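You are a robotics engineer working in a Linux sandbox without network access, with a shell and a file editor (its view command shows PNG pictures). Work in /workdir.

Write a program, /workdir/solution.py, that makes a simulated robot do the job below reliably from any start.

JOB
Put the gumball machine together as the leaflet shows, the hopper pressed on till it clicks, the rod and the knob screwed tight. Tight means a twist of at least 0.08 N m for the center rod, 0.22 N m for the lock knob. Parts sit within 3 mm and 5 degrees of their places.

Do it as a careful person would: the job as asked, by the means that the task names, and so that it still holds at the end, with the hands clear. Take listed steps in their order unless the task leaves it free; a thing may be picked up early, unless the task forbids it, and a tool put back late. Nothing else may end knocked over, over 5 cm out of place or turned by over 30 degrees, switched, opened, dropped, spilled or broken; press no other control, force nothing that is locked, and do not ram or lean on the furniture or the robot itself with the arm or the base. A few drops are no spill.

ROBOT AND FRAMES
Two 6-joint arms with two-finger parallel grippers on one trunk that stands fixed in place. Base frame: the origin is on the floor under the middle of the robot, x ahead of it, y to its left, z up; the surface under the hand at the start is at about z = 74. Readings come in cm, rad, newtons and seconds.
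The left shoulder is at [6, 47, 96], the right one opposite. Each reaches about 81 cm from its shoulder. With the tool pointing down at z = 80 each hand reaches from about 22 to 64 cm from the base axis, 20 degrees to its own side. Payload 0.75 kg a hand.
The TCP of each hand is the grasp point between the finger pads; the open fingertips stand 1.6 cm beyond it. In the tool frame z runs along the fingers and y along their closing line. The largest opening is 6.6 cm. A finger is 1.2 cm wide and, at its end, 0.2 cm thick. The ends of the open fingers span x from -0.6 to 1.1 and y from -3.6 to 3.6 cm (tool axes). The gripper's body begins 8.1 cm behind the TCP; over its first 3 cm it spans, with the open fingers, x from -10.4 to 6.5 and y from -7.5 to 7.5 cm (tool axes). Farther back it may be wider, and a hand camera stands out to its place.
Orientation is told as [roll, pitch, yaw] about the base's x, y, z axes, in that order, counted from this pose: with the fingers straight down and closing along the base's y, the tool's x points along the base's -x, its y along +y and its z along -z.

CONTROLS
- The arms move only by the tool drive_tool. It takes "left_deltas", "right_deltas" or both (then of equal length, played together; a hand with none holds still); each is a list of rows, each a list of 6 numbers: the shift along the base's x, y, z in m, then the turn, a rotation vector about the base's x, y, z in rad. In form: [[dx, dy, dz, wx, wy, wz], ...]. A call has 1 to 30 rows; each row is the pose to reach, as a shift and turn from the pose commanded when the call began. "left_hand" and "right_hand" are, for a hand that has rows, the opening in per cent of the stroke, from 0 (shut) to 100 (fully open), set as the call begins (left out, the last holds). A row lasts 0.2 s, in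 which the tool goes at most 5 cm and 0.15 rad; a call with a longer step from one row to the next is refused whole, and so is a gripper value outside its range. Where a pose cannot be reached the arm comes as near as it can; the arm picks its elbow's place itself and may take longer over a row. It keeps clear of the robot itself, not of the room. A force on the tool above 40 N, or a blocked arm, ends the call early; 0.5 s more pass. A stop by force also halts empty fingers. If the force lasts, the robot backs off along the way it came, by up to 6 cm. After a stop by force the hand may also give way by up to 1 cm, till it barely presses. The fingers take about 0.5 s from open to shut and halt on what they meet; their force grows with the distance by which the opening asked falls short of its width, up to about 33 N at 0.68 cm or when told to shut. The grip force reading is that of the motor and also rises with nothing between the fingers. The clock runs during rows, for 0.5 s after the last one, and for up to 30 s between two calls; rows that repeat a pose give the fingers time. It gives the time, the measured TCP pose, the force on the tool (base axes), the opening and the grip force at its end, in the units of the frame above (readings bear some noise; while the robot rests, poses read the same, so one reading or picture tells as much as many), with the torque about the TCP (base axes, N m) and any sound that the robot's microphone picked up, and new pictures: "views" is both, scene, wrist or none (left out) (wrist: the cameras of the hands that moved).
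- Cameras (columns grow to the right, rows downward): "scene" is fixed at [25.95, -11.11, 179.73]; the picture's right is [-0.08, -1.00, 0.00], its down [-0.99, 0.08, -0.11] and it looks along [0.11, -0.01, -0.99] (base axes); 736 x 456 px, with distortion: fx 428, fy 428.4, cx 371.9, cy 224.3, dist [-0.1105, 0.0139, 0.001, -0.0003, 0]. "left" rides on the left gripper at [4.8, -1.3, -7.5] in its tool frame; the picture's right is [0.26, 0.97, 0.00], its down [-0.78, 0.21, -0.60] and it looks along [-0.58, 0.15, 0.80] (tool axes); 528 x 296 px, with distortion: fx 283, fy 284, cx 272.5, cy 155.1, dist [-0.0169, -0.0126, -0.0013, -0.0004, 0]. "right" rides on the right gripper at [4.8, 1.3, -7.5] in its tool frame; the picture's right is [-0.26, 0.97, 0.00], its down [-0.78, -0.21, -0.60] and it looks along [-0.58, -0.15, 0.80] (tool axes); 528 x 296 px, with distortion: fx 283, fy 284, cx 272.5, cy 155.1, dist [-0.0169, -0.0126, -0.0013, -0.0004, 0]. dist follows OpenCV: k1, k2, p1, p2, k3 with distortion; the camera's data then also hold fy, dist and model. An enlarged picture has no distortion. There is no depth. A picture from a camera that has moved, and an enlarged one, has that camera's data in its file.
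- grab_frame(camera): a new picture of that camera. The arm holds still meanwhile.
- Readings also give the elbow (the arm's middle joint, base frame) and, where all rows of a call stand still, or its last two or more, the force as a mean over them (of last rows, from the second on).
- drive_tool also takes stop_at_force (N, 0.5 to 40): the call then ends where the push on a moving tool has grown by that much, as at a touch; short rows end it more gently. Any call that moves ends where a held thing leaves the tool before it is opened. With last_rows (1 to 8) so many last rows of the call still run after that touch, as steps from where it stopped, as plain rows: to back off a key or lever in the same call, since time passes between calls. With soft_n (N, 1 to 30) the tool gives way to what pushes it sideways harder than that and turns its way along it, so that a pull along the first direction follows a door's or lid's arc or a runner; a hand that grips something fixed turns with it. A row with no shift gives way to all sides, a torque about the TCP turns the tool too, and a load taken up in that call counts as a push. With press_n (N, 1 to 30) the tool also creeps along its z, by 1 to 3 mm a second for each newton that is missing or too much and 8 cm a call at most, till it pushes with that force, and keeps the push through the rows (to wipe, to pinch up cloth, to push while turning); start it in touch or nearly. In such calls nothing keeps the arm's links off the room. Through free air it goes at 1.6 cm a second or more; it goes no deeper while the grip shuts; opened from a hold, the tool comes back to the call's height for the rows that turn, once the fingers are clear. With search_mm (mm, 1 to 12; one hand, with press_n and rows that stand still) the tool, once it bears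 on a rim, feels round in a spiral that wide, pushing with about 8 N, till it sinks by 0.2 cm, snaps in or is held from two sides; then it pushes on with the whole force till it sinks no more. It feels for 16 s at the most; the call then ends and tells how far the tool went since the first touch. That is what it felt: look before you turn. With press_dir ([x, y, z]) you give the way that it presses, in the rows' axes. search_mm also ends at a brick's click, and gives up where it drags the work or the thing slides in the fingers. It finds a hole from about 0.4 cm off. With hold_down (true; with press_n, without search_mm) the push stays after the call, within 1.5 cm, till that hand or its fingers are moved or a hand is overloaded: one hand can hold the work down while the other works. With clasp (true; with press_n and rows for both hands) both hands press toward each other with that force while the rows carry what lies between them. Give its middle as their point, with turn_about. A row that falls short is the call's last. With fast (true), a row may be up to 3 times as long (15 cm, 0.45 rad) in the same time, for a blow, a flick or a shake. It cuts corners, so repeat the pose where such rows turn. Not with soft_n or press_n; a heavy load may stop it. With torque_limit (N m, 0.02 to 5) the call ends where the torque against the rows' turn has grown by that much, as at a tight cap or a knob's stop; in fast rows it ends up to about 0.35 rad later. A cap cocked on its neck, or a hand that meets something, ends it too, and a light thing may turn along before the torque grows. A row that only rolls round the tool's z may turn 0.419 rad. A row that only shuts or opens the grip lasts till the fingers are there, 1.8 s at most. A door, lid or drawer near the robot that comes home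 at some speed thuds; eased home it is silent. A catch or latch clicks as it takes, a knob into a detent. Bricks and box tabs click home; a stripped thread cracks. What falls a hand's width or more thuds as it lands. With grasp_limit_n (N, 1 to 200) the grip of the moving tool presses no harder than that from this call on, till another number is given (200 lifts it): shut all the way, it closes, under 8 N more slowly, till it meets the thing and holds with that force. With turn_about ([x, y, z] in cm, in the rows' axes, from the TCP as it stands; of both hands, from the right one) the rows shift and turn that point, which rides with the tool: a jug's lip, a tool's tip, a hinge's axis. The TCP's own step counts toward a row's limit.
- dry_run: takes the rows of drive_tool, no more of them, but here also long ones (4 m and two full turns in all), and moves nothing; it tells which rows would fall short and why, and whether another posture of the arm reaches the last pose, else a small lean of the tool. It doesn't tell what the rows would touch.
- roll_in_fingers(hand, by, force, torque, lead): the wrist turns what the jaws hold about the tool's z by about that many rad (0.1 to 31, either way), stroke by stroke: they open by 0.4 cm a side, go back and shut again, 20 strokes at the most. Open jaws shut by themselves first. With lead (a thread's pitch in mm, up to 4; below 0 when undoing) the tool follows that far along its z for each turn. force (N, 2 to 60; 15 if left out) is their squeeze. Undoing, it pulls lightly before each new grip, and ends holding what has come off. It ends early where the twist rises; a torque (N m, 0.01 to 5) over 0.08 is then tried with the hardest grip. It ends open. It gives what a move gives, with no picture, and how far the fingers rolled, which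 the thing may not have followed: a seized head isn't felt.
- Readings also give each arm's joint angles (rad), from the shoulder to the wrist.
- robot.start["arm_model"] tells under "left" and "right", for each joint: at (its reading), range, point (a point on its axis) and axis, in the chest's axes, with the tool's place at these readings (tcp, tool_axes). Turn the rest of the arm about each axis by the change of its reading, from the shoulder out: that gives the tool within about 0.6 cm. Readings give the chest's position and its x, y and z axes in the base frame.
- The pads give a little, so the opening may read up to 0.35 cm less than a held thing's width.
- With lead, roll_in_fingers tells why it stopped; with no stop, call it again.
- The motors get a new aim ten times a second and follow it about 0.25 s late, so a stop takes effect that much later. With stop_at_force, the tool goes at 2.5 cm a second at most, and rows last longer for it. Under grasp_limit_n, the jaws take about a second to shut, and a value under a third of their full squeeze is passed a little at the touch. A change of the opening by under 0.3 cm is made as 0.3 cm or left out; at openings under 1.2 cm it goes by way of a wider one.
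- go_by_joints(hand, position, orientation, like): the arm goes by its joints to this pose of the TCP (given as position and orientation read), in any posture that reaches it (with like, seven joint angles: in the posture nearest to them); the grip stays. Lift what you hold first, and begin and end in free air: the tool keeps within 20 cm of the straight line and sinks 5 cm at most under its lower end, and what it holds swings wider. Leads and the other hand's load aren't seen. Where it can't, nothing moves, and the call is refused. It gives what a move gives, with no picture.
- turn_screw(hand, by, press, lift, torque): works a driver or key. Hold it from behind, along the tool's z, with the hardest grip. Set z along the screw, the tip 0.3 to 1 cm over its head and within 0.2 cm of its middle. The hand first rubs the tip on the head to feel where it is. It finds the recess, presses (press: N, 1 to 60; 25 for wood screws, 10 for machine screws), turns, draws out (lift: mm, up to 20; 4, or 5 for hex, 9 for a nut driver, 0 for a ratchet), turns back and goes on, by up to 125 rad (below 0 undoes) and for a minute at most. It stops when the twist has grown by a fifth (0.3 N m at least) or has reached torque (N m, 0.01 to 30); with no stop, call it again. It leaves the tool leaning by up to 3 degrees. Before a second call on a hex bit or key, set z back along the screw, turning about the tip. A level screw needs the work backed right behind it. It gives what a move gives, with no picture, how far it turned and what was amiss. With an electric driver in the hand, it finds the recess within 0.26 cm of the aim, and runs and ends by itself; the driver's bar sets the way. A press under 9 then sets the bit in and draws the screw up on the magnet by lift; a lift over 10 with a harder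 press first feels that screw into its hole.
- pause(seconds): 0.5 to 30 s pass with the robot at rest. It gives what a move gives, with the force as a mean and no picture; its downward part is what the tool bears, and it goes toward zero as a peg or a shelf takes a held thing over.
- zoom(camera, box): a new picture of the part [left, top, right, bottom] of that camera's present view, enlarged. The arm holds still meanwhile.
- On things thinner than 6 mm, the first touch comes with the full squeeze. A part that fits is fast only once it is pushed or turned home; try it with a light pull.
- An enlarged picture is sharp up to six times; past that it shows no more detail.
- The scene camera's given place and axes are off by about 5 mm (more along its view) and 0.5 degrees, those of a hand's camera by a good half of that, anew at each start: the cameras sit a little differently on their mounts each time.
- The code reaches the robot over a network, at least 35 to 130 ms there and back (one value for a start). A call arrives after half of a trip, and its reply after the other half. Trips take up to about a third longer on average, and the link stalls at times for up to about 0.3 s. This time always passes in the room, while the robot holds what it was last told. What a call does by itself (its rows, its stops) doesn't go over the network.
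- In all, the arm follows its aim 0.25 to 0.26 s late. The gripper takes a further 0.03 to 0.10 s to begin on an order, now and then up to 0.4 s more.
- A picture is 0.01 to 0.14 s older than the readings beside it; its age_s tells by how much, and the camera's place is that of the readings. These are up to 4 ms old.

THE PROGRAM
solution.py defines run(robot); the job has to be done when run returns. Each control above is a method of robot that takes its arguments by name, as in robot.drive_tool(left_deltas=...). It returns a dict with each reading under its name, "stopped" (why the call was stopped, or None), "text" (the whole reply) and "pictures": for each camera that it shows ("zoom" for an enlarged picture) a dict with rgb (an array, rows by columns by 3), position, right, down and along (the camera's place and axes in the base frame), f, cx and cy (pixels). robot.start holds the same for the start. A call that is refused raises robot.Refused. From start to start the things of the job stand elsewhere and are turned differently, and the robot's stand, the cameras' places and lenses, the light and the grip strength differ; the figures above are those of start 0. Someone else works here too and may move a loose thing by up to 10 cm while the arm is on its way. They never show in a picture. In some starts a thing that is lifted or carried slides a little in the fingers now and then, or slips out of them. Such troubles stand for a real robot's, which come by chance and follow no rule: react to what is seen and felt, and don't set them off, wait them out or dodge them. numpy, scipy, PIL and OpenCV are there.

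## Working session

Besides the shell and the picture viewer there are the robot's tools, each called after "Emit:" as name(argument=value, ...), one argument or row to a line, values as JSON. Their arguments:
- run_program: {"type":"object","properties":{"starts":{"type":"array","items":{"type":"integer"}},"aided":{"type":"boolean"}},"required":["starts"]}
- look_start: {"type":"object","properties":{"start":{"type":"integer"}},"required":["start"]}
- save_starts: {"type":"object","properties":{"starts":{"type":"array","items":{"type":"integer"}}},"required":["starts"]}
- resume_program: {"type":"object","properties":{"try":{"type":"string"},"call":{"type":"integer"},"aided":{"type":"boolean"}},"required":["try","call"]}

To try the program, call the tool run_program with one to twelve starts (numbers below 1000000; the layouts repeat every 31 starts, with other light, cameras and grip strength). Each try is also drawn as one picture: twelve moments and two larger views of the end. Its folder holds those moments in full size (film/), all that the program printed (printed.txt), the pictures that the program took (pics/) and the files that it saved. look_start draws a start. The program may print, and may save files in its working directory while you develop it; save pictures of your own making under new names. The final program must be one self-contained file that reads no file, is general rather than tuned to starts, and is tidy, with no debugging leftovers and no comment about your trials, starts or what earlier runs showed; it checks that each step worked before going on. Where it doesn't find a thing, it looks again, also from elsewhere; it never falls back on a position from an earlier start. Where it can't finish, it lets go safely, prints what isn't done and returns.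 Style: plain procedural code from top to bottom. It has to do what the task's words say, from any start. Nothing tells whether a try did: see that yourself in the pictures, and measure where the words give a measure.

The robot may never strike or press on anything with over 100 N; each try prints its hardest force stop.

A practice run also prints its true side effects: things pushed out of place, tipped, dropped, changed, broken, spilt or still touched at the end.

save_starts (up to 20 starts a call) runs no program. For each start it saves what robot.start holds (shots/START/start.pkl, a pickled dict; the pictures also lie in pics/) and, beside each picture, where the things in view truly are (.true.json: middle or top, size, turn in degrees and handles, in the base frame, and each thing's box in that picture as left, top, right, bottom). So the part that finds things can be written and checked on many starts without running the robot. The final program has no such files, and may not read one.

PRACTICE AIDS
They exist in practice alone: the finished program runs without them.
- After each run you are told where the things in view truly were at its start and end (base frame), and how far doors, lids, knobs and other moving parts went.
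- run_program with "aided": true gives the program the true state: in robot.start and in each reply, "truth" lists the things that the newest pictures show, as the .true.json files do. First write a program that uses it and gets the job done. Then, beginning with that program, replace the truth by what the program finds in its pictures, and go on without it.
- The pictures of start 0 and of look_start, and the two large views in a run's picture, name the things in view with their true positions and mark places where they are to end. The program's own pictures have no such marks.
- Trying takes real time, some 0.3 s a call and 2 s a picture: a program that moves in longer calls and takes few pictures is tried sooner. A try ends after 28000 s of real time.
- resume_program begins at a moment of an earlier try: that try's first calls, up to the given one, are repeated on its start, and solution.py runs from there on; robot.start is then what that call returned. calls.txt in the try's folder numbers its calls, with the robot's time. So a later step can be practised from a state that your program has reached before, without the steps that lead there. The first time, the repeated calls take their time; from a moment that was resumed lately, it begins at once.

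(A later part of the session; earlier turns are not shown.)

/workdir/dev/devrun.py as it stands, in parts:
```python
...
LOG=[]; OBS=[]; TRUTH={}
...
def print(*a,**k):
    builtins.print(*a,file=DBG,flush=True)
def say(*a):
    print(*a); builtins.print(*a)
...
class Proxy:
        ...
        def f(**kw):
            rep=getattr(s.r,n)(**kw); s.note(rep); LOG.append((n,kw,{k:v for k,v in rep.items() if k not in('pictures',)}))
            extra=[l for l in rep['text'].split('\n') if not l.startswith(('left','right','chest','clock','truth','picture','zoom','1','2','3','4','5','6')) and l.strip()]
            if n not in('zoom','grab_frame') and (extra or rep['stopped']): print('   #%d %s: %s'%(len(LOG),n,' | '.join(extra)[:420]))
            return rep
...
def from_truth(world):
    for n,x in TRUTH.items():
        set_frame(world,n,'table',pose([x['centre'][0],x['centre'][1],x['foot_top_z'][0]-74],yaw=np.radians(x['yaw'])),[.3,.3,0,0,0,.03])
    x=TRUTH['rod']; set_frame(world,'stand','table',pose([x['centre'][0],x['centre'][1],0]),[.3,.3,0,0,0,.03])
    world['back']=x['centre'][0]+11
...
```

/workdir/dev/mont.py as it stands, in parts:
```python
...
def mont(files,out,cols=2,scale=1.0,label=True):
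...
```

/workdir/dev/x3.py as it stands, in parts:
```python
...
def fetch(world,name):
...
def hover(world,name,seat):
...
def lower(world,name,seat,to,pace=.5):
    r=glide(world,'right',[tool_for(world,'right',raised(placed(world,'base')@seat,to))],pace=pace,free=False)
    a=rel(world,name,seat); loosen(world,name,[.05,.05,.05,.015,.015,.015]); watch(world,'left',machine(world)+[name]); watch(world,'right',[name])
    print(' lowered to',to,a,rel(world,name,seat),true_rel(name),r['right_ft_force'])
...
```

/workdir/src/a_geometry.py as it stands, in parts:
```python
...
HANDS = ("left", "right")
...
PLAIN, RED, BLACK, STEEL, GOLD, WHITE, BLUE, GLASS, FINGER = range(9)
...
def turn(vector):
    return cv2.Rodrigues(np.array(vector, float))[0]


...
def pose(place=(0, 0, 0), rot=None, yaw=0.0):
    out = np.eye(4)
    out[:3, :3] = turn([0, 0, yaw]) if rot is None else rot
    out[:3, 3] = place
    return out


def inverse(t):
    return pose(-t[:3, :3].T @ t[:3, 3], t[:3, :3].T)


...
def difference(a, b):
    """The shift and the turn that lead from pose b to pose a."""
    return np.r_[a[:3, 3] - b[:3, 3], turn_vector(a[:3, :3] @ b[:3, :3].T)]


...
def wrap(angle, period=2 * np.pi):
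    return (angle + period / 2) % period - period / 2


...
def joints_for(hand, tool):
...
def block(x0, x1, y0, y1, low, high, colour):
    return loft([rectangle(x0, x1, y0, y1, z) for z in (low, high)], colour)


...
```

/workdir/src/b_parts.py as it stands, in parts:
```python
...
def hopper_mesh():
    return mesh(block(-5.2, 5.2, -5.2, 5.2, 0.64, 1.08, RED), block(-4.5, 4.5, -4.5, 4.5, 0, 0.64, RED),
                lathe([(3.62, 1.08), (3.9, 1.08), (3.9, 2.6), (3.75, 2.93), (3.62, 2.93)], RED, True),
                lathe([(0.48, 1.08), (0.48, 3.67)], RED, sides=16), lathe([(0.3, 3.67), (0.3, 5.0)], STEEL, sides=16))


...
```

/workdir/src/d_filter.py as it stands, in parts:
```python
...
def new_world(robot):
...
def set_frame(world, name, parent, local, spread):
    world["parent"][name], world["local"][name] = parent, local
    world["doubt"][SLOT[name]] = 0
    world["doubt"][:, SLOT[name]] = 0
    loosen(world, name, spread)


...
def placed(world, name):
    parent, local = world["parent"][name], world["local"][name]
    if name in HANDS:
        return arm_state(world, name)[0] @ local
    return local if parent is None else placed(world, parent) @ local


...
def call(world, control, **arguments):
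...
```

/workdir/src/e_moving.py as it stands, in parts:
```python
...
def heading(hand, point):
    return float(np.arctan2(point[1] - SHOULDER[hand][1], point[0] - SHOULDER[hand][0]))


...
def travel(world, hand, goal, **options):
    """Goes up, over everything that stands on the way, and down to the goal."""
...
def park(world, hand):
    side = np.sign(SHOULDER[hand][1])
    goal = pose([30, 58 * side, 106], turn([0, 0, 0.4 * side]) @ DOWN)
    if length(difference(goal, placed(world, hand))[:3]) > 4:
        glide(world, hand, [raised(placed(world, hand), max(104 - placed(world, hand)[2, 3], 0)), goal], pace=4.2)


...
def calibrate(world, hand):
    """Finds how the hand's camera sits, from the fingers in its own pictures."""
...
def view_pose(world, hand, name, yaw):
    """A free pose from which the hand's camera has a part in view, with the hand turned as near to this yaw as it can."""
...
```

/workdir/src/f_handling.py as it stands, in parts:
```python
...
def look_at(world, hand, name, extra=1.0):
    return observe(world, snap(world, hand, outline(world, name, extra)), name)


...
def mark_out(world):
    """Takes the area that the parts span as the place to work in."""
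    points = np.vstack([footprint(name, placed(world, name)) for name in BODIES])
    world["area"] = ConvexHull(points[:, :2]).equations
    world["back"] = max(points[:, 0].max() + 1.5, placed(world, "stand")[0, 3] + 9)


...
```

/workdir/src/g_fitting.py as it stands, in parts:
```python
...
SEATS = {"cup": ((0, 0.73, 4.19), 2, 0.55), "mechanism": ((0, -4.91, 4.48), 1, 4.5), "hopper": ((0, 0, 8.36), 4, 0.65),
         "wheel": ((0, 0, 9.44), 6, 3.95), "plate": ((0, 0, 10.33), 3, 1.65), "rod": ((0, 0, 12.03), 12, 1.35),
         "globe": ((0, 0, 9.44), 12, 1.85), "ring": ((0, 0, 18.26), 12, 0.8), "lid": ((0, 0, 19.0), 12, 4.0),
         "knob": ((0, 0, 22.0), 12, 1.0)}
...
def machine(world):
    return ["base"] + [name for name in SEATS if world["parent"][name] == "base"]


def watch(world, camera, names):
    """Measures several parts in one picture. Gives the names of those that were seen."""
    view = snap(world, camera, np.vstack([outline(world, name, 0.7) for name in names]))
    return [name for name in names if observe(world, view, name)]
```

```bash
cd /workdir && cat src/g_fitting.py dev/devrun.py dev/x3.py dev/x2.py dev/load.py dev/truth.py dev/mk.sh dev/mont.py; ls runs runs/* | head -60; ls shots | head -40
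```

```text
# ---------------------------------------------------------------- fitting the parts

# For each part: its place in the base's frame, in how many turns it fits there, and how far it slides in.
SEATS = {"cup": ((0, 0.73, 4.19), 2, 0.55), "mechanism": ((0, -4.91, 4.48), 1, 4.5), "hopper": ((0, 0, 8.36), 4, 0.65),
         "wheel": ((0, 0, 9.44), 6, 3.95), "plate": ((0, 0, 10.33), 3, 1.65), "rod": ((0, 0, 12.03), 12, 1.35),
         "globe": ((0, 0, 9.44), 12, 1.85), "ring": ((0, 0, 18.26), 12, 0.8), "lid": ((0, 0, 19.0), 12, 4.0),
         "knob": ((0, 0, 22.0), 12, 1.0)}


def plan_fitting(world, name, place, any_will_do=False):
    """An upright grip for the right hand on a part at this place, and the seat in the base's frame that goes with it."""
    spot, count, _ = SEATS[name]
    base, things, best = placed(world, "base"), obstacles(world, [name]), None
    top = SEATS["rod"][0][2] + 12 if name in ("globe", "lid", "knob") else spot[2] + 5
    for grip, lean in grips(name):
        if lean:
            break
        here = grip_cost(world, things, "right", name, place @ grip)
        if here is None or best and here > best[0]:
            continue
        for yaw in np.arange(count) * 2 * np.pi / count:
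            tool = raised(base @ pose(spot, yaw=yaw) @ grip, top - spot[2])
            if in_reach("right", tool, SPAN + 1):
                cost = here + 0.4 * abs(wrap(yaw_of(tool @ pose(rot=DOWN)) - 0.3)) + 0.3 * max(length(wrist_of("right", tool)) - 56, 0)
                if best is None or cost < best[0]:
                    best = (cost, grip, pose(spot, yaw=yaw))
        if best and any_will_do:
            break
    return best and best[1:]


def watch_pose(world, target):
    """A pose of the left hand, clear of the right one, whose camera sees this point from the side."""
    things, points = obstacles(world), hand_points(FULL_OPENING)
    other = apply(placed(world, "right"), carried_points(world, "right"))
    choices = [(abs(wrap(way + np.pi / 2)) + distance / 10 + 2 * abs(lean - 0.45), way, lean, distance)
               for way in heading("left", target) + np.linspace(-0.6, 0.6, 9) for lean in (0.45, 0.3, 0.15) for distance in (32, 36, 40, 45)]
    for _, way, lean, distance in sorted(choices):
        rot = turn([0, 0, way]) @ turn([0, -lean, 0]) @ DOWN
        tool = pose(target - rot @ (world["mount"]["left"][:3, 3] + distance * np.array([-0.62, 0.08, 0.78])), rot)
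        spots = apply(tool, points)
        if in_reach("left", tool, SPAN - 1) and clearance(world, things, spots) > 3 and np.linalg.norm(spots[:, None] - other, axis=2).min() > 8:
            return tool
    return None


def machine(world):
    return ["base"] + [name for name in SEATS if world["parent"][name] == "base"]


def watch(world, camera, names):
    """Measures several parts in one picture. Gives the names of those that were seen."""
    view = snap(world, camera, np.vstack([outline(world, name, 0.7) for name in names]))
    return [name for name in names if observe(world, view, name)]



# ---- dev harness
import pickle,traceback,time
LOG=[]; OBS=[]; TRUTH={}
import builtins
DBG=open('dbg.txt','w')
def print(*a,**k):
    builtins.print(*a,file=DBG,flush=True)
def say(*a):
    print(*a); builtins.print(*a)
np.set_printoptions(precision=2,suppress=True,linewidth=200)
class Proxy:
    def __init__(s,r): s.r=r; s.start=r.start; s.Refused=r.Refused; s.note(r.start)
    def note(s,rep):
        t=rep.get('truth')
        if t:
            for x in (t if isinstance(t,list) else t['things']):
                n=x['name'].split()[-1]
                if n in MESHES and 'foot_top_z' in x: TRUTH[n]=x
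    def __getattr__(s,n):
        def f(**kw):
            rep=getattr(s.r,n)(**kw); s.note(rep); LOG.append((n,kw,{k:v for k,v in rep.items() if k not in('pictures',)}))
            extra=[l for l in rep['text'].split('\n') if not l.startswith(('left','right','chest','clock','truth','picture','zoom','1','2','3','4','5','6')) and l.strip()]
            if n not in('zoom','grab_frame') and (extra or rep['stopped']): print('   #%d %s: %s'%(len(LOG),n,' | '.join(extra)[:420]))
            return rep
        return f
_measure=measure
def measure(world,view,name):
    before=placed(world,name); f=_measure(world,view,name)
    OBS.append(dict(call=len(LOG),name=name,view={k:v for k,v in view.items() if k not in('image','looks')},before=before,fit=f,
        frames={n:placed(world,n) for n in world['local']},parent=dict(world['parent']),width={h:opening(world,h) for h in HANDS},doubt=None if f is None else f['rates']@world['doubt']@f['rates'].T))
    if VERBOSE: print('   obs%d #%d %s %s'%(len(OBS)-1,len(LOG),view['camera'],name),'none' if f is None else 'n%d m%.2f s%.0f %s'%(f['count'],f['merit'],f['surprise'],(f['step']*[10,10,10,57,57,57]).round(1)))
    return f
VERBOSE=True
def from_truth(world):
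    for n,x in TRUTH.items():
        set_frame(world,n,'table',pose([x['centre'][0],x['centre'][1],x['foot_top_z'][0]-74],yaw=np.radians(x['yaw'])),[.3,.3,0,0,0,.03])
    x=TRUTH['rod']; set_frame(world,'stand','table',pose([x['centre'][0],x['centre'][1],0]),[.3,.3,0,0,0,.03])
    world['back']=x['centre'][0]+11
def tell(world,*names):
    for n in names:
        x=TRUTH[n]; T=placed(world,n); c=apply(T,[0,0,BODIES[n][3]/2])
        print('   TRUE',n,x['centre'],x['yaw'],'tilt',x['tilt'],x['foot_top_z'],'| est',c.round(2),round(np.degrees(yaw_of(T)),1),'tilt',round(np.degrees(tilt_of(T)),1))
def run(robot):
    t0=time.process_time()
    try: main(Proxy(robot))
    except Exception: say(traceback.format_exc()[-700:])
    finally: pickle.dump(dict(log=LOG,obs=OBS),open('log.pkl','wb')); print('cpu',round(time.process_time()-t0),'calls',len(LOG))
def rel(world,name,seat):
    return (difference(inverse(placed(world,'base'))@placed(world,name),seat)*[10,10,10,57,57,57]).round(1)
def true_rel(name):
    b,x=TRUTH['base'],TRUTH[name]; d=turn([0,0,-np.radians(b['yaw'])])@(np.array(x['centre'])-b['centre'])
    return 'true rel %s foot %.1f yaw %.0f tilt %d base %s %s'%(d[:2].round(2),x['foot_top_z'][0]-74,wrap(x['yaw']-b['yaw'],360),x['tilt'],b['centre'][:2],b['yaw'])
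def fetch(world,name):
    plan=plan_fitting(world,name,placed(world,name))
    if not plan:
        hand,grip,place=plan_relay(world,name); print('relay',name,hand,place[:3,3],round(np.degrees(tilt_of(grip@pose(rot=DOWN)))))
        assert pick(world,name,hand,grip); put_down(world,hand,place); tell(world,name)
        plan=plan_fitting(world,name,placed(world,name))
    grip,seat=plan
    assert pick(world,name,'right',grip); tell(world,name)
    return seat
def hover(world,name,seat):
    entry=SEATS[name][2]; B=lambda:placed(world,'base')
    top=max(entry+2,max(placed(world,n)[2,3]+BODIES[n][3] for n in machine(world))+1-(B()@seat)[2,3])
    travel(world,'right',tool_for(world,'right',raised(B()@seat,top)))
    W=watch_pose(world,(B()@seat)[:3,3]+UP*entry); travel(world,'left',W)
    loosen(world,name,[.05,.05,.05,.01,.01,.01])
    names=machine(world)+[name]
    watch(world,'left',names); watch(world,'right',names[::-1]); print(' hover',rel(world,name,seat),true_rel(name))
    glide(world,'right',[tool_for(world,'right',raised(B()@seat,entry+1))],pace=1.5)
    for k in range(2):
        foot=world['local'][name][:3,3]
        ok=settle(world,'right',tool_for(world,'right',raised(B()@seat,entry+.35)),foot,.06,8,SCALE.get(name,1))
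        a=rel(world,name,seat); watch(world,'left',names); watch(world,'right',names[::-1]); print(' settled',ok,a,rel(world,name,seat),true_rel(name))
SCALE={'cup':.7}
def lower(world,name,seat,to,pace=.5):
    r=glide(world,'right',[tool_for(world,'right',raised(placed(world,'base')@seat,to))],pace=pace,free=False)
    a=rel(world,name,seat); loosen(world,name,[.05,.05,.05,.015,.015,.015]); watch(world,'left',machine(world)+[name]); watch(world,'right',[name])
    print(' lowered to',to,a,rel(world,name,seat),true_rel(name),r['right_ft_force'])
def release(world,name,seat):
    let_go(world,'right','base',[.05,.05,.1,.02,.02,.02]); glide(world,'right',[raised(placed(world,'right'),BODIES[name][3]-GRIPS[name][0]+3)],pace=1.5)
    watch(world,'left',machine(world)); watch(world,'right',machine(world)); say(name,'released',rel(world,name,seat),true_rel(name))
def main(robot):
    world=new_world(robot)
    for h in HANDS: park(world,h)
    call(world,'grab_frame',camera='scene'); from_truth(world); mark_out(world)
    for h in HANDS: calibrate(world,h)
    for h in HANDS:
        travel(world,h,view_pose(world,h,'base',heading(h,placed(world,'base')[:3,3]))); look_at(world,h,'base',3); park(world,h)
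    for name in ['cup','mechanism','hopper','wheel','plate']:
        print('=====',name); seat=fetch(world,name); hover(world,name,seat); e=SEATS[name][2]
        lower(world,name,seat,max(e-.5,-.3))
        if e>1: lower(world,name,seat,-.3,1.0)
        if name=='hopper':
            for to in(-1,-2,-3): lower(world,name,seat,to)
            lower(world,name,seat,0)
        release(world,name,seat)
def main(robot):
    world=new_world(robot); from_truth(world)
    for h in HANDS: park(world,h)
    calibrate(world,'right'); hand='right'; name='base'
    for shift in ([-8,-3,0],[6,8,0]):
        shift=np.array(shift,float); B=placed(world,name)
        ch=[c for c in grip_choices(world,name,['right'])]
        _,hand,grip=min(ch,key=lambda c:c[0]-.3*(B[:3,:3]@c[2][:3,3])@shift/length(shift))
        travel(world, hand, view_pose(world, hand, name, yaw_of(placed(world, name) @ grip @ pose(rot=DOWN))), width=FULL_OPENING)
        look_at(world, hand, name, 3.0)
        travel(world,hand,raised(placed(world,name)@grip,4.5),width=3.0); look_at(world,hand,name)
        glide(world, hand, [placed(world, name) @ grip], pace=1.5); set_fingers(world,hand,0,6)
        hang(world,name,hand); T0=placed(world,hand)
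        for k in (1,2,3,4):
            r=glide(world,hand,[pose(shift*k/4+UP*.5)@placed(world,hand)] if 0 else [pose(shift*k/4)@T0],pace=1.0,free=False)
            loosen(world,name,[.2,.2,.2,.03,.03,.03]); look_at(world,hand,name); say(r['right_ft_force'],r['right_moment'],(difference(placed(world,hand),T0)*[1,1,1,57,57,57]).round(1)); tell(world,name)
        hang(world,name,'table'); set_fingers(world,hand,3.0); glide(world,hand,[raised(placed(world,hand),6)])
        T=world['local'][name]; set_frame(world,name,'table',pose(T[:3,3]*[1,1,0],yaw=yaw_of(T)),[.3,.3,0,0,0,.05])
    T0=placed(world,'base'); travel(world,hand,raised(T0@grip,4.5)); look_at(world,hand,name); glide(world, hand, [placed(world, name) @ grip], pace=1.5); set_fingers(world,hand,0,6);T0=placed(world,hand)
    for k in (1,2,3,4):
        r=glide(world,hand,[pose([0,2*k,0])@T0],pace=1.0,free=False)
    set_fingers(world,hand,3.0); glide(world,hand,[raised(placed(world,hand),8)])
import glob,sys,pickle,json,time
sys.path.insert(0,'/workdir/dev')
for f in sorted(glob.glob('/workdir/src/*.py')): exec(compile(open(f).read(),f,'exec'),globals())
from mont import mont
from truth import truth
np.set_printoptions(precision=2,suppress=True,linewidth=200)
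def draw(view,shape,place,others,im=None,col=(0,255,0)):
    im=view['rgb'].copy() if im is None else im
    S=edge_samples(view,shape,place,others)
    for u,v in pixels(view,S['points']): im[int(round(v)),int(round(u))]=col
    return im
def drawall(world,view,names):
    view['pose']=placed(world,eye_of(view['camera'])); im=view['rgb'].copy()
    for n in names:
        sh=finger_mesh(opening(world,n),True) if n in HANDS else MESHES[n]; T=placed(world,n)
        draw(view,sh,T,in_the_way(world,view,n,sh,T),im)
    return im
class _R: pass
def world_of(s):
    r=_R(); r.start=pickle.load(open(f'/workdir/shots/{s}/start.pkl','rb')); w=new_world(r); tr=truth(s)
    for n,x in tr.items(): set_frame(w,n,'table',pose([x['centre'][0],x['centre'][1],x['foot_top_z'][0]-74],yaw=np.radians(x['yaw'])),[.3,.3,0,0,0,.03])
    x=tr['rod']; set_frame(w,'stand','table',pose([x['centre'][0],x['centre'][1],0]),[.3,.3,0,0,0,.03]); w['back']=x['centre'][0]+11
    return w
def run_dir(r): return glob.glob(f'/workdir/runs/{r}*')[0]
def load_run(r): return pickle.load(open(run_dir(r)+'/log.pkl','rb'))
def obs_view(o):
    v=o['view']; P=v['pose']
    return make_view(dict(rgb=v['rgb'],f=v['f'],cx=v['centre'][0],cy=v['centre'][1],position=P[:3,3],right=P[:3,0],down=P[:3,1],along=P[:3,2]),v['camera'])
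def obs_things(o):
    n=o['name']; sh=finger_mesh(o['width'][n],False) if n in HANDS else MESHES[n]
    oth=[] if n in HANDS else [(MESHES[k],T) for k,T in o['frames'].items() if k in MESHES and k!=n]+[(finger_mesh(o['width'][h],True),o['frames'][h]) for h in HANDS]
    T=o['before']; A=T if o['fit'] is None else twist(o['fit']['step'],apply(T,sh['middle']))@T
    return sh,T,A,oth
def show(r,idx,cols=3,scale=1,gamma=.8,raw=False,prior=False):
    O=load_run(r)['obs'] if isinstance(r,str) else r; ims=[]
    for i in idx:
        o=O[i]; v=obs_view(o); sh,T,A,oth=obs_things(o); im=(255*(v['rgb']/255)**gamma).astype(np.uint8)
        if prior: draw(v,sh,T,oth,im,(255,0,255))
        if not raw: draw(v,sh,A,oth,im)
        cv2.putText(im,'%d %s %s %s'%(i,v['camera'],o['name'],'' if o['fit'] is None else '%.2f'%o['fit']['merit']),(2,12),0,.45,(255,255,0))
        ims.append(cv2.resize(im,(528,int(im.shape[0]*528/im.shape[1])),interpolation=cv2.INTER_AREA) if im.shape[1]>528 else im)
    mont(ims,'/tmp/a.png',cols,scale)
import json,pickle
def truth(s):
    T={}
    for c in ['scene','left','right']:
        for x in json.load(open(f'/workdir/shots/{s%31}/pics/000_{c}.true.json'))['things']:
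            if 'foot_top_z' in x: T[x['name'].split()[-1]]=x
    return {k:v for k,v in T.items() if k in 'base cup mechanism wheel plate globe ring lid hopper rod knob'.split()}
#!/bin/bash
cd /workdir; cat src/*.py dev/devrun.py "$@" > solution.py; python3 -m py_compile solution.py && rm -rf __pycache__
import sys
from PIL import Image, ImageDraw
def mont(files,out,cols=2,scale=1.0,label=True):
    ims=[Image.open(f).convert('RGB') if isinstance(f,str) else Image.fromarray(f) for f in files]
    ims=[i.resize((int(i.width*scale),int(i.height*scale)),Image.LANCZOS) for i in ims]
    w=max(i.width for i in ims);h=max(i.height for i in ims)
    rows=(len(ims)+cols-1)//cols
    W=Image.new('RGB',(w*cols,h*rows))
    for k,i in enumerate(ims):
        if label and isinstance(files[k],str):
            ImageDraw.Draw(i).text((2,2),files[k].split('/')[-1],fill=(255,255,0))
        W.paste(i,((k%cols)*w,(k//cols)*h))
    W.save(out)
if __name__=='__main__':
    mont(sys.argv[4:],sys.argv[1],int(sys.argv[2]),float(sys.argv[3]))
runs:
003_start1
004_start1
005_start0
005_start5
005_start7
006_start0
006_start5
006_start8
007_start3
007_start8
008_start3
008_start8
009_start8
010_start8
011_start8
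012_start7
013_start8

runs/003_start1:
calls.txt
film
film.png
pics
printed.txt
solution.py

runs/004_start1:
calls.txt
film
film.png
log.pkl
pics
printed.txt
solution.py

runs/005_start0:
calls.txt
film
film.png
log.pkl
pics
printed.txt
solution.py

runs/005_start5:
calls.txt
film
film.png
log.pkl
pics
printed.txt
solution.py

runs/005_start7:
calls.txt
film
film.png
log.pkl
pics
0
1
10
11
12
13
14
15
16
17
18
19
2
20
21
22
23
24
25
26
27
28
29
3
30
4
5
6
7
8
9
```

View /workdir/start0/pics/000_scene.png

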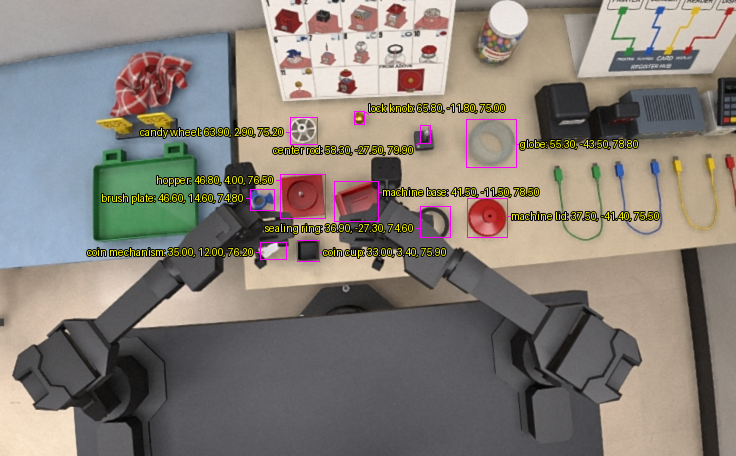

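```bash
cd /workdir && ls pics | head -30; ls runs/013_start8 runs/013_start8/film; tail -5 runs/013_start8/calls.txt | cut -c1-200; tail -30 runs/013_start8/printed.txt | cut -c1-250; ls runs/003_start1/pics runs/004_start1/pics | head -80; cat dev/shapefit.py dev/shapes.py
```

```text
runs/013_start8:
calls.txt
dbg.txt
film
film.png
log.pkl
pics
printed.txt
solution.py

runs/013_start8/film:
00_0s.png
01_22s.png
02_47s.png
03_73s.png
04_98s.png
05_122s.png
06_154s.png
07_198s.png
08_252s.png
09_313s.png
10_390s.png
11_474s.png
314 470.4 s zoom
315 472.0 s drive_tool
316 473.8 s drive_tool
317 473.9 s zoom
318 474.2 s zoom
cup released [ 1.6 -0.4 -1.2  0.1 -0.4 -0.5] true rel [0.09 0.6 ] foot 4.2 yaw 0 tilt 0 base [46.8, -16.3] -91.0
mechanism released [ 0.7 -0.5 -0.  -1.2 -1.1  0.2] true rel [-0.01 -5.2 ] foot 4.4 yaw 0 tilt 0 base [46.8, -16.3] -91.0
hopper released [-1.2 -0.7  2.2 -0.5 -0.2 -0.4] true rel [0. 0.] foot 8.5 yaw -180 tilt 0 base [46.8, -16.3] -91.0
wheel released [-1.6 -1.   2.7  0.2 -0.5 -0.4] true rel [-0.1 -0. ] foot 9.6 yaw 0 tilt 0 base [46.8, -16.3] -91.0
plate released [-0.1  0.5  3.1 -0.1 -0.4  0.8] true rel [ 0.1 -0.2] foot 10.5 yaw -1 tilt 0 base [46.8, -16.3] -91.0
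runs/003_start1/pics:
000_left.json
000_left.png
000_right.json
000_right.png
000_scene.json
000_scene.png
001_left.json
001_left.png
001_right.json
001_right.png
001_scene.json
001_scene.png
002_zoom.json
002_zoom.png
003_zoom.json
003_zoom.png
004_zoom.json
004_zoom.png
005_zoom.json
005_zoom.png
006_zoom.json
006_zoom.png
007_zoom.json
007_zoom.png
008_zoom.json
008_zoom.png
009_zoom.json
009_zoom.png
010_zoom.json
010_zoom.png
011_zoom.json
011_zoom.png
012_zoom.json
012_zoom.png
013_zoom.json
013_zoom.png
014_zoom.json
014_zoom.png

runs/004_start1/pics:
000_left.json
000_left.png
000_right.json
000_right.png
000_scene.json
000_scene.png
169_left.json
169_left.png
169_scene.json
169_scene.png
171_left.json
171_left.png
173_left.json
173_left.png
176_left.json
176_left.png
177_right.json
177_right.png
178_right.json
178_right.png
179_right.json
179_right.png
180_right.json
180_right.png
182_left.json
182_left.png
from cal import *
FIX=dict(base='pl top',cup='x y h c',mechanism='fw h',hopper='w top sp',wheel='ro top',plate='ro top',rod='hr top',globe='R top',ring='ro h',lid='ro top',knob='r top',stand='')
def fingers0(h,r,width=6.6):
    from lib0 import rpy2R
    T=pose(r[h+'_position'],rpy2R(r[h+'_orientation'])); out=[]
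    for s in(1,-1):
        L=[[(x0,y0),(x1,y0),(x1,y1),(x0,y1)] for x0,x1,y0,y1 in((-2.2,2.8,3.1,6.0),(-0.9,1.3,3.1,3.9))]
        L=[[(x,s*y,z) for x,y in l[::s]] for l,z in zip(L,(-5.5,1.9))]
        out.append((mesh(loft(L,FINGER)),T))
    return out
def views(n,P,runs):
    M=build(n,P[n]); out=[]; nn='rod' if n=='stand' else n
    for run in runs:
        s=int(run.split('start')[1]); T0=tpose(truth(s)[nn],n)
        if n=='plate': T0=T0@pose(yaw=np.radians(28.5))
        for _,_,_,p in pics(run,'szoom '+nn):
            v=make_view(p); sd=[1,1,.2,.005,.005,.03]
            T,sc=locate(v,M,T0,40,sd); out.append(dict(v=v,T=T,sd=sd,o=[],sc=sc,T0=T0,kind='s'))
        for _,kw,r,p in pics(run,'zoom '+nn):
            v=make_view(p); sd=[1,1,1,.05,.05,.05]; h=kw['camera']
            T,sc=locate(v,M,T0,90,sd,turncam=True)
            L=pickle.load(open(f'/workdir/runs/{run}/log.pkl','rb'))
            i=[k for k,(a,b,c) in enumerate(L) if c.get('pictures') and 'zoom' in c['pictures'] and np.array_equal(c['pictures']['zoom']['rgb'],p['rgb'])][0]
            o=fingers0(h,L[i-1][2])
            T,sc=fit1(v,M,T,sd,others=o)
            out.append(dict(v=v,T=T,sd=sd,o=o,sc=sc,T0=T0,kind='w'))
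    return out
def refine(n,P,V,sigs=(6,5,4,3,3,2,2,2,1.5,1.5,1.5)):
    names=[k for k in P[n] if k not in FIX[n].split()]
    for sig in sigs:
        M=build(n,P[n]); dV=[]
        for k in names:
            q=dict(P[n]); q[k]+=1e-3; dV.append((build(n,q)['points']-M['points'])/1e-3)
        dV=np.array(dV); H=np.eye(len(names))/0.1**2; g=np.zeros(len(names)); keep=[]
        for w_ in V:
            v,T=w_['v'],w_['T']; S=edge_samples(v,[(M,T)],w_['o'],spacing=3)
            uv,nr,off,w=match(v,S,sig); piv=T[:3,3]+[0,0,2]; J=jac(v,S['points'],nr,piv)
            e=M['edges'][S['source'][:,1].astype(int)]; t=S['source'][:,2][None,:,None]
            dP=(dV[:,e[:,0]]*(1-t)+dV[:,e[:,1]]*t)@T[:3,:3].T
            K=(dP*J[None,:,:3]).sum(2).T; w=w/sig**2
            A=np.linalg.inv(J.T@(J*w[:,None])+np.diag(1/np.square(w_['sd']))*(30 if w_['kind']=='s' else 1)); B=J.T@(K*w[:,None]); c=J.T@(w*off)
            H+=K.T@(K*w[:,None])-B.T@A@B; g+=K.T@(w*off)-B.T@A@c; keep.append((A,B,c,piv)); w_['sc']=w.mean()*sig**2
        d=np.linalg.solve(H,g)
        for k,x in zip(names,d): P[n][k]=round(float(P[n][k]+x),3)
        for w_,(A,B,c,piv) in zip(V,keep): w_['T']=twist(A@(c-B@d),piv)@w_['T']
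if __name__=='__main__':
    P=params(); runs=['005_start0','005_start7','005_start5']
    for n in sys.argv[1:]:
        V=views(n,P,runs); m=np.median([x['sc'] for x in V]); print(n,np.array([x['sc'] for x in V]))
        V=[x for x in V if x['sc']>.7*m]
        refine(n,P,V); print('  ',P[n],np.array([x['sc'] for x in V]))
        pickle.dump(V,open(f'/tmp/V_{n}.pkl','wb'))
    json.dump(P,open('/workdir/dev/P.json','w'))
from vis import *
P0=dict(
 base=dict(pl=6.4,plh=1.0,plr=0.15,w=5.2,wi=4.6,top=9.0,floor=4.0,sl=2.2,slz=4.5,rx=2.62,rt=0.3,rl=2.0,rh=0.6,ry0=-1.9,ry1=3.2,rsa=-1.3,rsb=2.7,dw=1.5,dz0=1.5,dz1=3.8,dt=0.5),
 cup=dict(x=2.5,y=2.4,h=3.8,t=0.25,fl=0.3,c=0.15),
 mechanism=dict(fw=2.8,ft=0.25,gw=2.1,gt=0.75,bw=2.7,bt=1.2,h=4.5,hw=1.7,hy0=0.6,hy1=1.5,hz0=1.6,hz1=2.4,sw=1.3,sy0=0.02,sy1=0.3,dr=1.3),
 hopper=dict(w=5.2,z0=0.5,z1=1.0,ro=3.8,ri=3.6,zc=2.6,pr=0.5,pz=4.0,sr=0.3,top=5.0,sp=4.5),
 wheel=dict(ro=3.4,ri=3.05,h=0.8,hr=1.05,hi=0.55,top=2.5,st=0.15,ch=0.1),
 plate=dict(ro=3.4,hr=1.6,hi=1.2,top=1.6,bh=0.3,ba=0.45),
 rod=dict(hr=0.8,hh=7.0,sr=0.35,top=11.0),
 stand=dict(w=2.5,h=2.5,hole=0.95),
 globe=dict(R=5.95,zc=4.8,nb=3.5,nbi=3.25,nt=3.9,nti=3.65,top=9.6),
 ring=dict(ro=4.4,ri=3.3,h=1.2,t=0.4,rs=4.0),
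 lid=dict(ro=4.85,h0=0.4,r1=4.5,h1=0.7,h2=1.7,br=1.4,top=3.1,hole=0.4),
 knob=dict(r=1.4,h=1.4,r1=1.1,h1=1.85,r2=0.5,top=2.1))
def build(n,p):
    p=type('o',(),p)
    if n=='base':
        w,i,s=p.w,p.wi,p.sl
        return mesh(loft([oblong(p.pl,p.pl,0.05,.15),oblong(p.pl,p.pl,p.plh-p.plr,.15),oblong(p.pl-p.plr,p.pl-p.plr,p.plh,.1)],RED),
          block(-w,w,-w,w,p.plh,p.floor,RED),
          prism([(s,-w),(w,-w),(w,w),(-w,w),(-w,-w),(-s,-w),(-s,-i),(-i,-i),(-i,i),(i,i),(i,-i),(s,-i)],p.floor,p.top,RED),
          block(-s,s,-w,-i,p.floor,p.slz,RED),
          block(p.rx,p.rx+p.rt,p.rsa,p.rsb,p.floor,p.floor+p.rh,RED),block(-p.rx-p.rt,-p.rx,p.rsa,p.rsb,p.floor,p.floor+p.rh,RED),
          block(-p.rl,p.rl,p.ry0-p.rt,p.ry0,p.floor,p.floor+p.rh,RED),block(-p.rl,p.rl,p.ry1,p.ry1+p.rt,p.floor,p.floor+p.rh,RED),
          block(-p.dw,p.dw,-w-p.dt,-w,p.dz0,p.dz1,STEEL))
    if n=='cup':
        return mesh(loft([oblong(p.x,p.y,0,p.c),oblong(p.x,p.y,p.h,p.c),oblong(p.x-p.t,p.y-p.t,p.h,.05),oblong(p.x-p.t,p.y-p.t,p.fl,.05)],BLACK))
    if n=='mechanism':  # origin in the middle of the groove, handle toward -y
        a=-p.gt/2-p.ft;b=-p.gt/2;c=p.gt/2;d=c+p.bt
        half=[(p.fw,a),(p.fw,b),(p.gw,b),(p.gw,c),(p.bw,c),(p.bw,d)]
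        return mesh(prism(half+[(-x,y) for x,y in half[::-1]],0,p.h,STEEL),block(-p.hw,p.hw,a-p.hy1,a-p.hy0,p.hz0,p.hz1,GOLD),
           block(-p.sw,p.sw,a+p.sy0,a+p.sy1,p.h-.1,p.h+.01,BLACK))
    if n=='hopper':
        return mesh(block(-p.w,p.w,-p.w,p.w,p.z0,p.z1,RED),block(-p.sp,p.sp,-p.sp,p.sp,0,p.z0,RED),lathe([(p.ri,p.z1),(p.ro,p.z1),(p.ro,p.zc),(p.ri,p.zc)],RED,True),
          lathe([(p.pr,p.z1),(p.pr,p.pz)],RED,sides=16),lathe([(p.sr,p.pz),(p.sr,p.top)],STEEL,sides=16))
    if n=='wheel':
        return mesh(lathe([(p.ri,0),(p.ro,0),(p.ro,p.h),(p.ri,p.h)],WHITE,True),lathe([(p.hi,0),(p.hr,0),(p.hr,p.top-p.ch),(p.hr-p.ch,p.top),(p.hi,p.top)],WHITE,True,24),
          *[moved(block(1.0,p.ri+.02,-p.st,p.st,0,p.h,WHITE),pose(yaw=k*np.pi/3)) for k in range(6)])
    if n=='plate':
        A=np.linspace(-p.ba,p.ba,6)
        o=[(p.ro*np.cos(a),p.ro*np.sin(a)) for a in A]+[(1.5*np.cos(a),1.5*np.sin(a)) for a in A[::-1]]
        return mesh(lathe([(p.hi,0),(p.hr,0),(p.hr,p.top),(p.hi,p.top)],BLUE,True,32),*[moved(prism(o,0,p.bh,BLUE),pose(yaw=k*2*np.pi/3)) for k in range(3)])
    if n=='rod':
        return mesh(lathe([(p.hr,0),(p.hr,p.hh)],STEEL,sides=6),lathe([(p.sr,p.hh),(p.sr,p.top)],STEEL,sides=16))
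    if n=='stand':
        return mesh(loft([oblong(p.w,p.w,0,.08),oblong(p.w,p.w,p.h,.08),oblong(p.hole,p.hole,p.h,.01),oblong(p.hole,p.hole,.4,.01)],BLACK))
    if n=='globe':
        a0=-np.arccos(p.nb/p.R);a1=np.arccos(p.nt/p.R)
        zs=getattr(p,'zs',p.R)
        pr=[(p.nbi,0),(p.nb,0)]+[(p.R*np.cos(a),p.zc+zs*np.sin(a)) for a in np.linspace(a0,a1,15)]+[(p.nt,p.top),(p.nti,p.top)]
        return mesh(lathe(pr,GLASS,True,48))
    if n=='ring':
        return mesh(lathe([(p.rs,0),(p.ro,0),(p.ro,p.h),(p.ri,p.h),(p.ri,p.h-p.t),(p.rs,p.h-p.t)],BLACK,True,48))
    if n=='lid':
        return mesh(lathe([(p.hole,0),(p.ro,0),(p.ro,p.h0),(p.r1,p.h1),(p.br,p.h2),(p.br,p.top),(p.hole,p.top)],RED,True,48))
    if n=='knob':
        return mesh(lathe([(p.r,0),(p.r,p.h),(p.r1,p.h1),(p.r2,p.top)],GOLD,sides=24))
```

```bash
cd /workdir && cat > /tmp/m.py <<'E'
import sys; sys.path.insert(0,'/workdir/dev')
from mont import mont
import glob
fs=sorted(glob.glob('/workdir/runs/003_start1/pics/*zoom.png'))
print([f.split('/')[-1][:3] for f in fs])
mont(fs[:20],'/tmp/a.png',5,0.4)
E
python3 /tmp/m.py; ls pics
```

```text
['002', '003', '004', '005', '006', '007', '008', '009', '010', '011', '012', '013', '014']
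```

View /tmp/a.png

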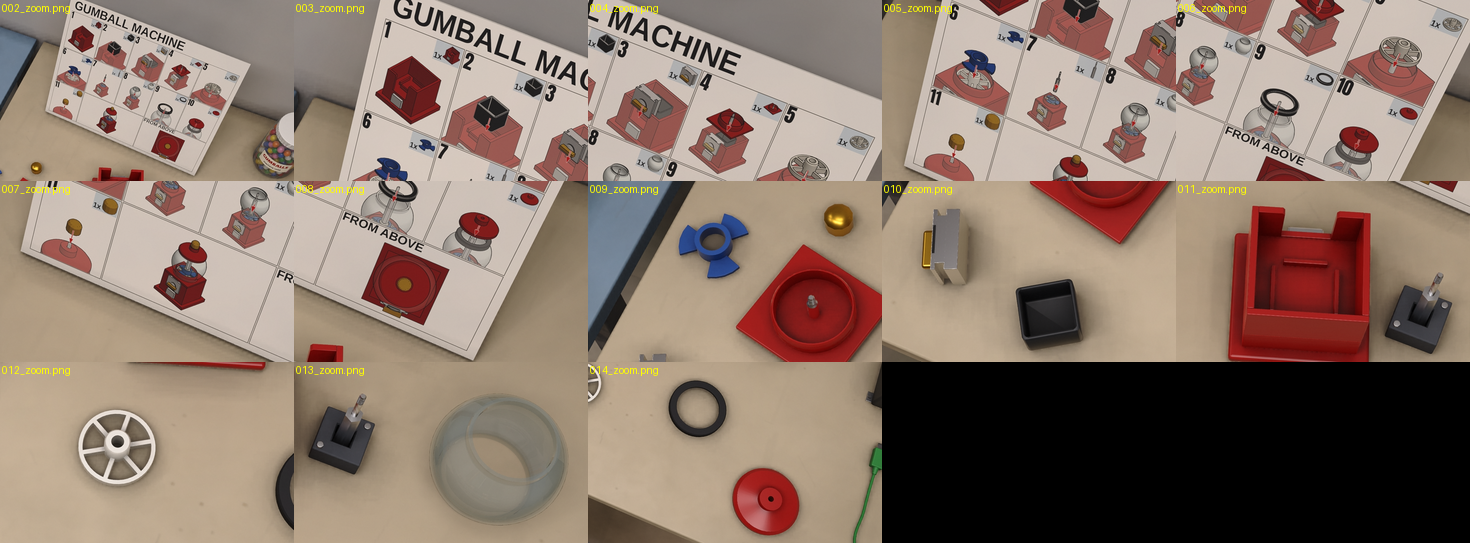

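```bash
cd /workdir && python3 dev/mont.py /tmp/a.png 2 1.0 runs/003_start1/pics/005_zoom.png runs/003_start1/pics/006_zoom.png runs/003_start1/pics/007_zoom.png runs/003_start1/pics/013_zoom.png
```

```text
(no output)
```

View /tmp/a.png

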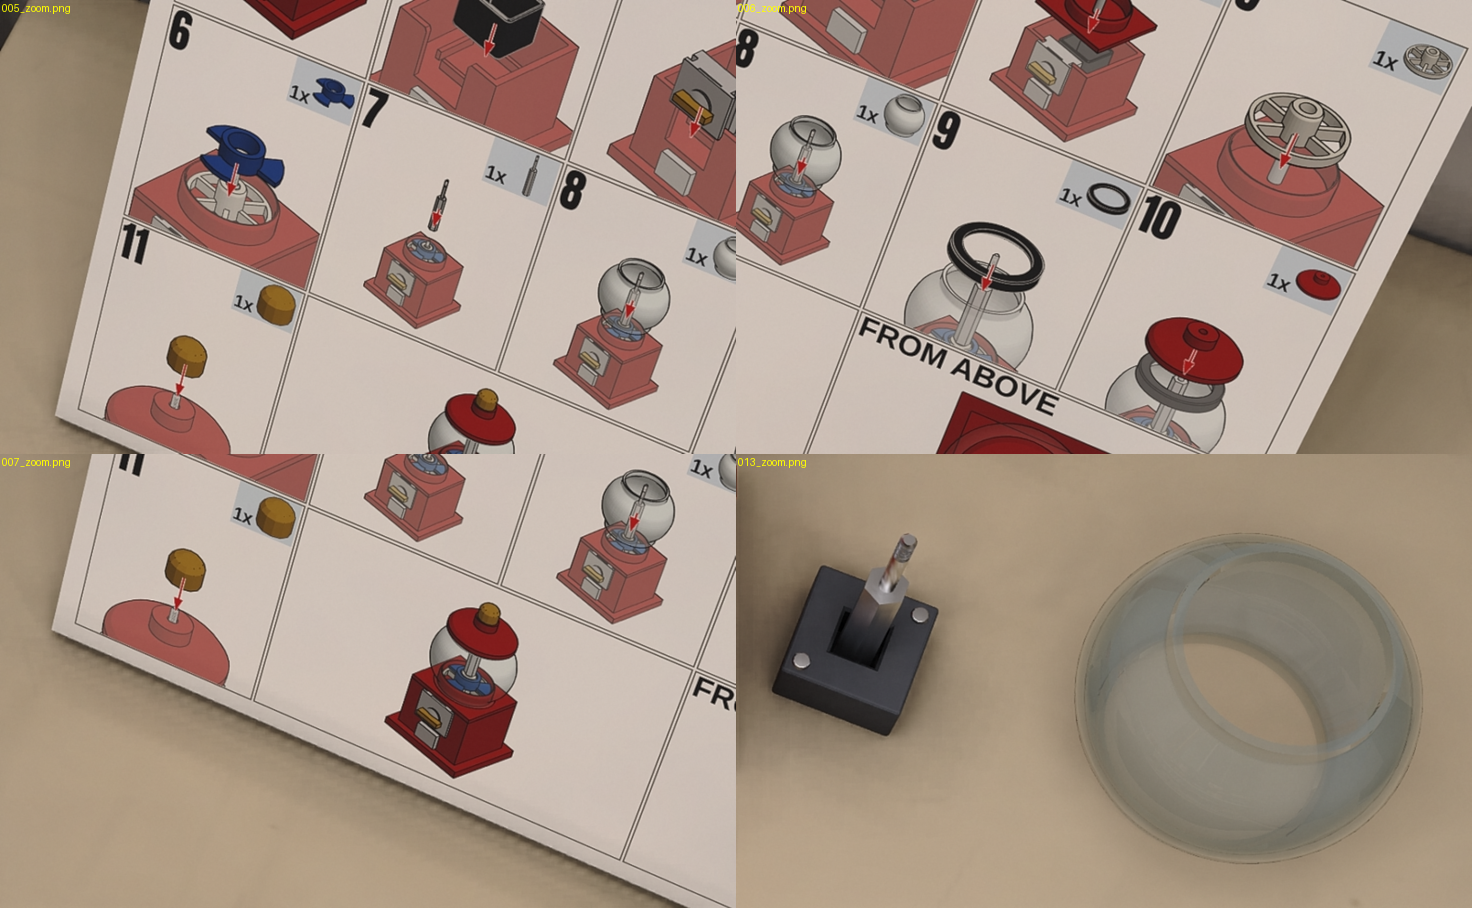

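```bash
cd /workdir && python3 - <<'E'
import re
p='src/g_fitting.py'; s=open(p).read()
s=s.replace('''"hopper": ((0, 0, 8.36), 4, 0.65),
         "wheel": ((0, 0, 9.44), 6, 3.95), "plate": ((0, 0, 10.33), 3, 1.65), "rod": ((0, 0, 12.03), 12, 1.35),
         "globe": ((0, 0, 9.44), 12, 1.85), "ring": ((0, 0, 18.26), 12, 0.8), "lid": ((0, 0, 19.0), 12, 4.0),
         "knob": ((0, 0, 22.0), 12, 1.0)}''','''"hopper": ((0, 0, 8.5), 4, 0.55),
         "wheel": ((0, 0, 9.6), 6, 3.9), "plate": ((0, 0, 10.5), 3, 1.6), "rod": ((0, 0, 12.2), 12, 1.3),
         "globe": ((0, 0, 9.6), 12, 1.85), "ring": ((0, 0, 18.4), 12, 0.8), "lid": ((0, 0, 19.2), 12, 4.0),
         "knob": ((0, 0, 22.3), 12, 1.0)}''')
open(p,'w').write(s)
p='src/b_parts.py'; s=open(p).read()
s=s.replace("block(-5.2, 5.2, -5.2, 5.2, 0.64, 1.08, RED), block(-4.5, 4.5, -4.5, 4.5, 0, 0.64, RED)","block(-5.2, 5.2, -5.2, 5.2, 0.55, 1.08, RED), block(-4.5, 4.5, -4.5, 4.5, 0, 0.55, RED)")
open(p,'w').write(s)
E
cat >> dev/devrun.py <<'E'
def checkpoint(world,tag):
    w={k:v for k,v in world.items() if k not in('robot',)}
    w['reply']={k:v for k,v in w['reply'].items() if k!='pictures'}; w['lens']={c:{k:v for k,v in l.items() if k!='rgb'} for c,l in w['lens'].items()}
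    pickle.dump((w,TRUTH,CALL0[0]+len(LOG)),open('cp_%s.pkl'%tag,'wb')); print('CHECKPOINT',tag,CALL0[0]+len(LOG))
CALL0=[0]
def restore(robot,path):
    w,t,n=pickle.load(open(path,'rb')); w['robot']=robot; TRUTH.update(t); CALL0[0]=n
    return w
def rel(world,name,seat):
    return (difference(inverse(placed(world,'base'))@placed(world,name),seat)*[10,10,10,57,57,57]).round(1)
def true_rel(name):
    if name not in TRUTH or 'base' not in TRUTH: return ''
    b,x=TRUTH['base'],TRUTH[name]; d=turn([0,0,-np.radians(b['yaw'])])@(np.array(x['centre'])-b['centre'])
    return 'true rel %s foot %.1f yaw %.0f tilt %d base %s %s'%(d[:2].round(2),x['foot_top_z'][0]-74,wrap(x['yaw']-b['yaw'],360),x['tilt'],b['centre'][:2],b['yaw'])
E
sed -n '5,36p' dev/x3.py > dev/xlib.py
cat > dev/x4.py <<'E'
def resumed(robot):
    pics={}
    for c in ('scene','left','right'):
        r=robot.grab_frame(camera=c); pics[c]=r['pictures'][c]
    robot.start=dict(r,pictures=pics); world=new_world(robot)
    for h in HANDS: world['aim'][h]=joints_for(h,world['read'][h])
    return world
def main(robot):
    import os
    say(os.getcwd(),os.path.exists('/workdir/runs/013_start8/dbg.txt')); CALL0[0]=316
    world=resumed(robot)
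    for h in HANDS: park(world,h)
    call(world,'grab_frame',camera='scene'); from_truth(world); mark_out(world)
    for n in ['cup','mechanism','hopper','wheel','plate']:
        y=wrap(np.radians(TRUTH[n]['yaw']-TRUTH['base']['yaw']))
        set_frame(world,n,'base',pose(SEATS[n][0],yaw=y),[.05,.05,.03,.003,.003,.03])
    for h in HANDS: calibrate(world,h)
    for h in HANDS:
        travel(world,h,view_pose(world,h,'base',heading(h,placed(world,'base')[:3,3]))); look_at(world,h,'base',3); watch(world,h,machine(world)); park(world,h)
    for n in ['rod','globe','ring','lid','knob']:
        for dy in (-1,0,1):
            try: travel(world,'right',view_pose(world,'right',n,heading('right',placed(world,n)[:3,3])+dy))
            except Trouble: continue
            look_at(world,'right',n,1.5)
            if n=='rod': look_at(world,'right','stand',1.5)
    call(world,'pause',seconds=.5); checkpoint(world,'a')
    name='rod'; seat=fetch(world,name); hover(world,name,seat); call(world,'pause',seconds=.5); checkpoint(world,'b')
    for to in (1.0,.6,.2): lower(world,name,seat,to)
E
dev/mk.sh dev/xlib.py dev/x4.py; head -3 dev/xlib.py
```

```text
    return 'true rel %s foot %.1f yaw %.0f tilt %d base %s %s'%(d[:2].round(2),x['foot_top_z'][0]-74,wrap(x['yaw']-b['yaw'],360),x['tilt'],b['centre'][:2],b['yaw'])
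def fetch(world,name):
    plan=plan_fitting(world,name,placed(world,name))Sorry: IndentationError: expected an indented block after function definition on line 1194 (solution.py, line 1195)
```

Emit:
resume_program(
  try="013_start8",
  call=316,
  aided=true,
)

```text
start 8: the program crashed; ended at 474 s after 0 calls; force stops 0; side effects: none; picture: runs/014_start8/film.png
truly, at the start (base frame, cm): machine base middle [46.7, -16.3, 78.5], turned -91.0 degrees; coin cup middle [35.6, -6.9, 75.9], turned -178.0 degrees; coin mechanism middle [29.0, 11.3, 76.2], turned -101.0 degrees; candy wheel middle [63.8, -5.4, 75.2], turned -75.0 degrees; brush plate middle [53.9, 8.7, 74.8], turned 17.0 degrees; globe middle [56.4, -44.5, 78.8], turned 139.0 degrees; sealing ring middle [32.3, -23.5, 74.6], turned -44.0 degrees; machine lid middle [39.2, -41.7, 75.5], turned 56.0 degrees; hopper middle [41.8, 9.2, 76.5], turned 164.0 degrees; center rod middle [58.3, -27.5, 79.9], turned 90.0 degrees; lock knob middle [60.7, -13.8, 75.0], turned -14.0 degrees
truly, at the end (base frame, cm): machine base middle [46.8, -16.3, 78.5], turned -91.0 degrees; coin cup middle [47.5, -16.4, 80.1], turned -91.0 degrees; coin mechanism middle [41.7, -16.2, 80.7], turned -91.0 degrees; candy wheel middle [46.8, -16.3, 84.9], turned -91.0 degrees; brush plate middle [46.6, -16.4, 85.3], turned -92.0 degrees; globe middle [56.4, -44.5, 78.8], turned 139.0 degrees; sealing ring middle [32.3, -23.5, 74.6], turned -44.0 degrees; machine lid middle [39.2, -41.7, 75.5], turned 56.0 degrees; hopper middle [46.8, -16.3, 85.0], turned 89.0 degrees; center rod middle [58.3, -27.5, 79.9], turned 90.0 degrees; lock knob middle [60.7, -13.8, 75.0], turned -14.0 degrees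; gumball machine leaflet middle [80.5, -12.8, 87.3], turned -88.0 degrees; price flag middle [68.8, 39.0, 78.8], turned -90.0 degrees
Traceback (most recent call last):
  File "solution.py", line 1195
    def resumed(robot):
    ^^^
IndentationError: expected an indented block after function definition on line 1194
```

```bash
cd /workdir && awk '/^def fetch/{f=1} /^def main/{f=0} f' dev/x3.py > dev/xlib.py && dev/mk.sh dev/xlib.py dev/x4.py && tail -3 dev/xlib.py | cut -c1-120 && echo built
```

```text
def release(world,name,seat):
    let_go(world,'right','base',[.05,.05,.1,.02,.02,.02]); glide(world,'right',[raised(placed(world,'right'),BODIES[name
    watch(world,'left',machine(world)); watch(world,'right',machine(world)); say(name,'released',rel(world,name,seat),tr
built
```

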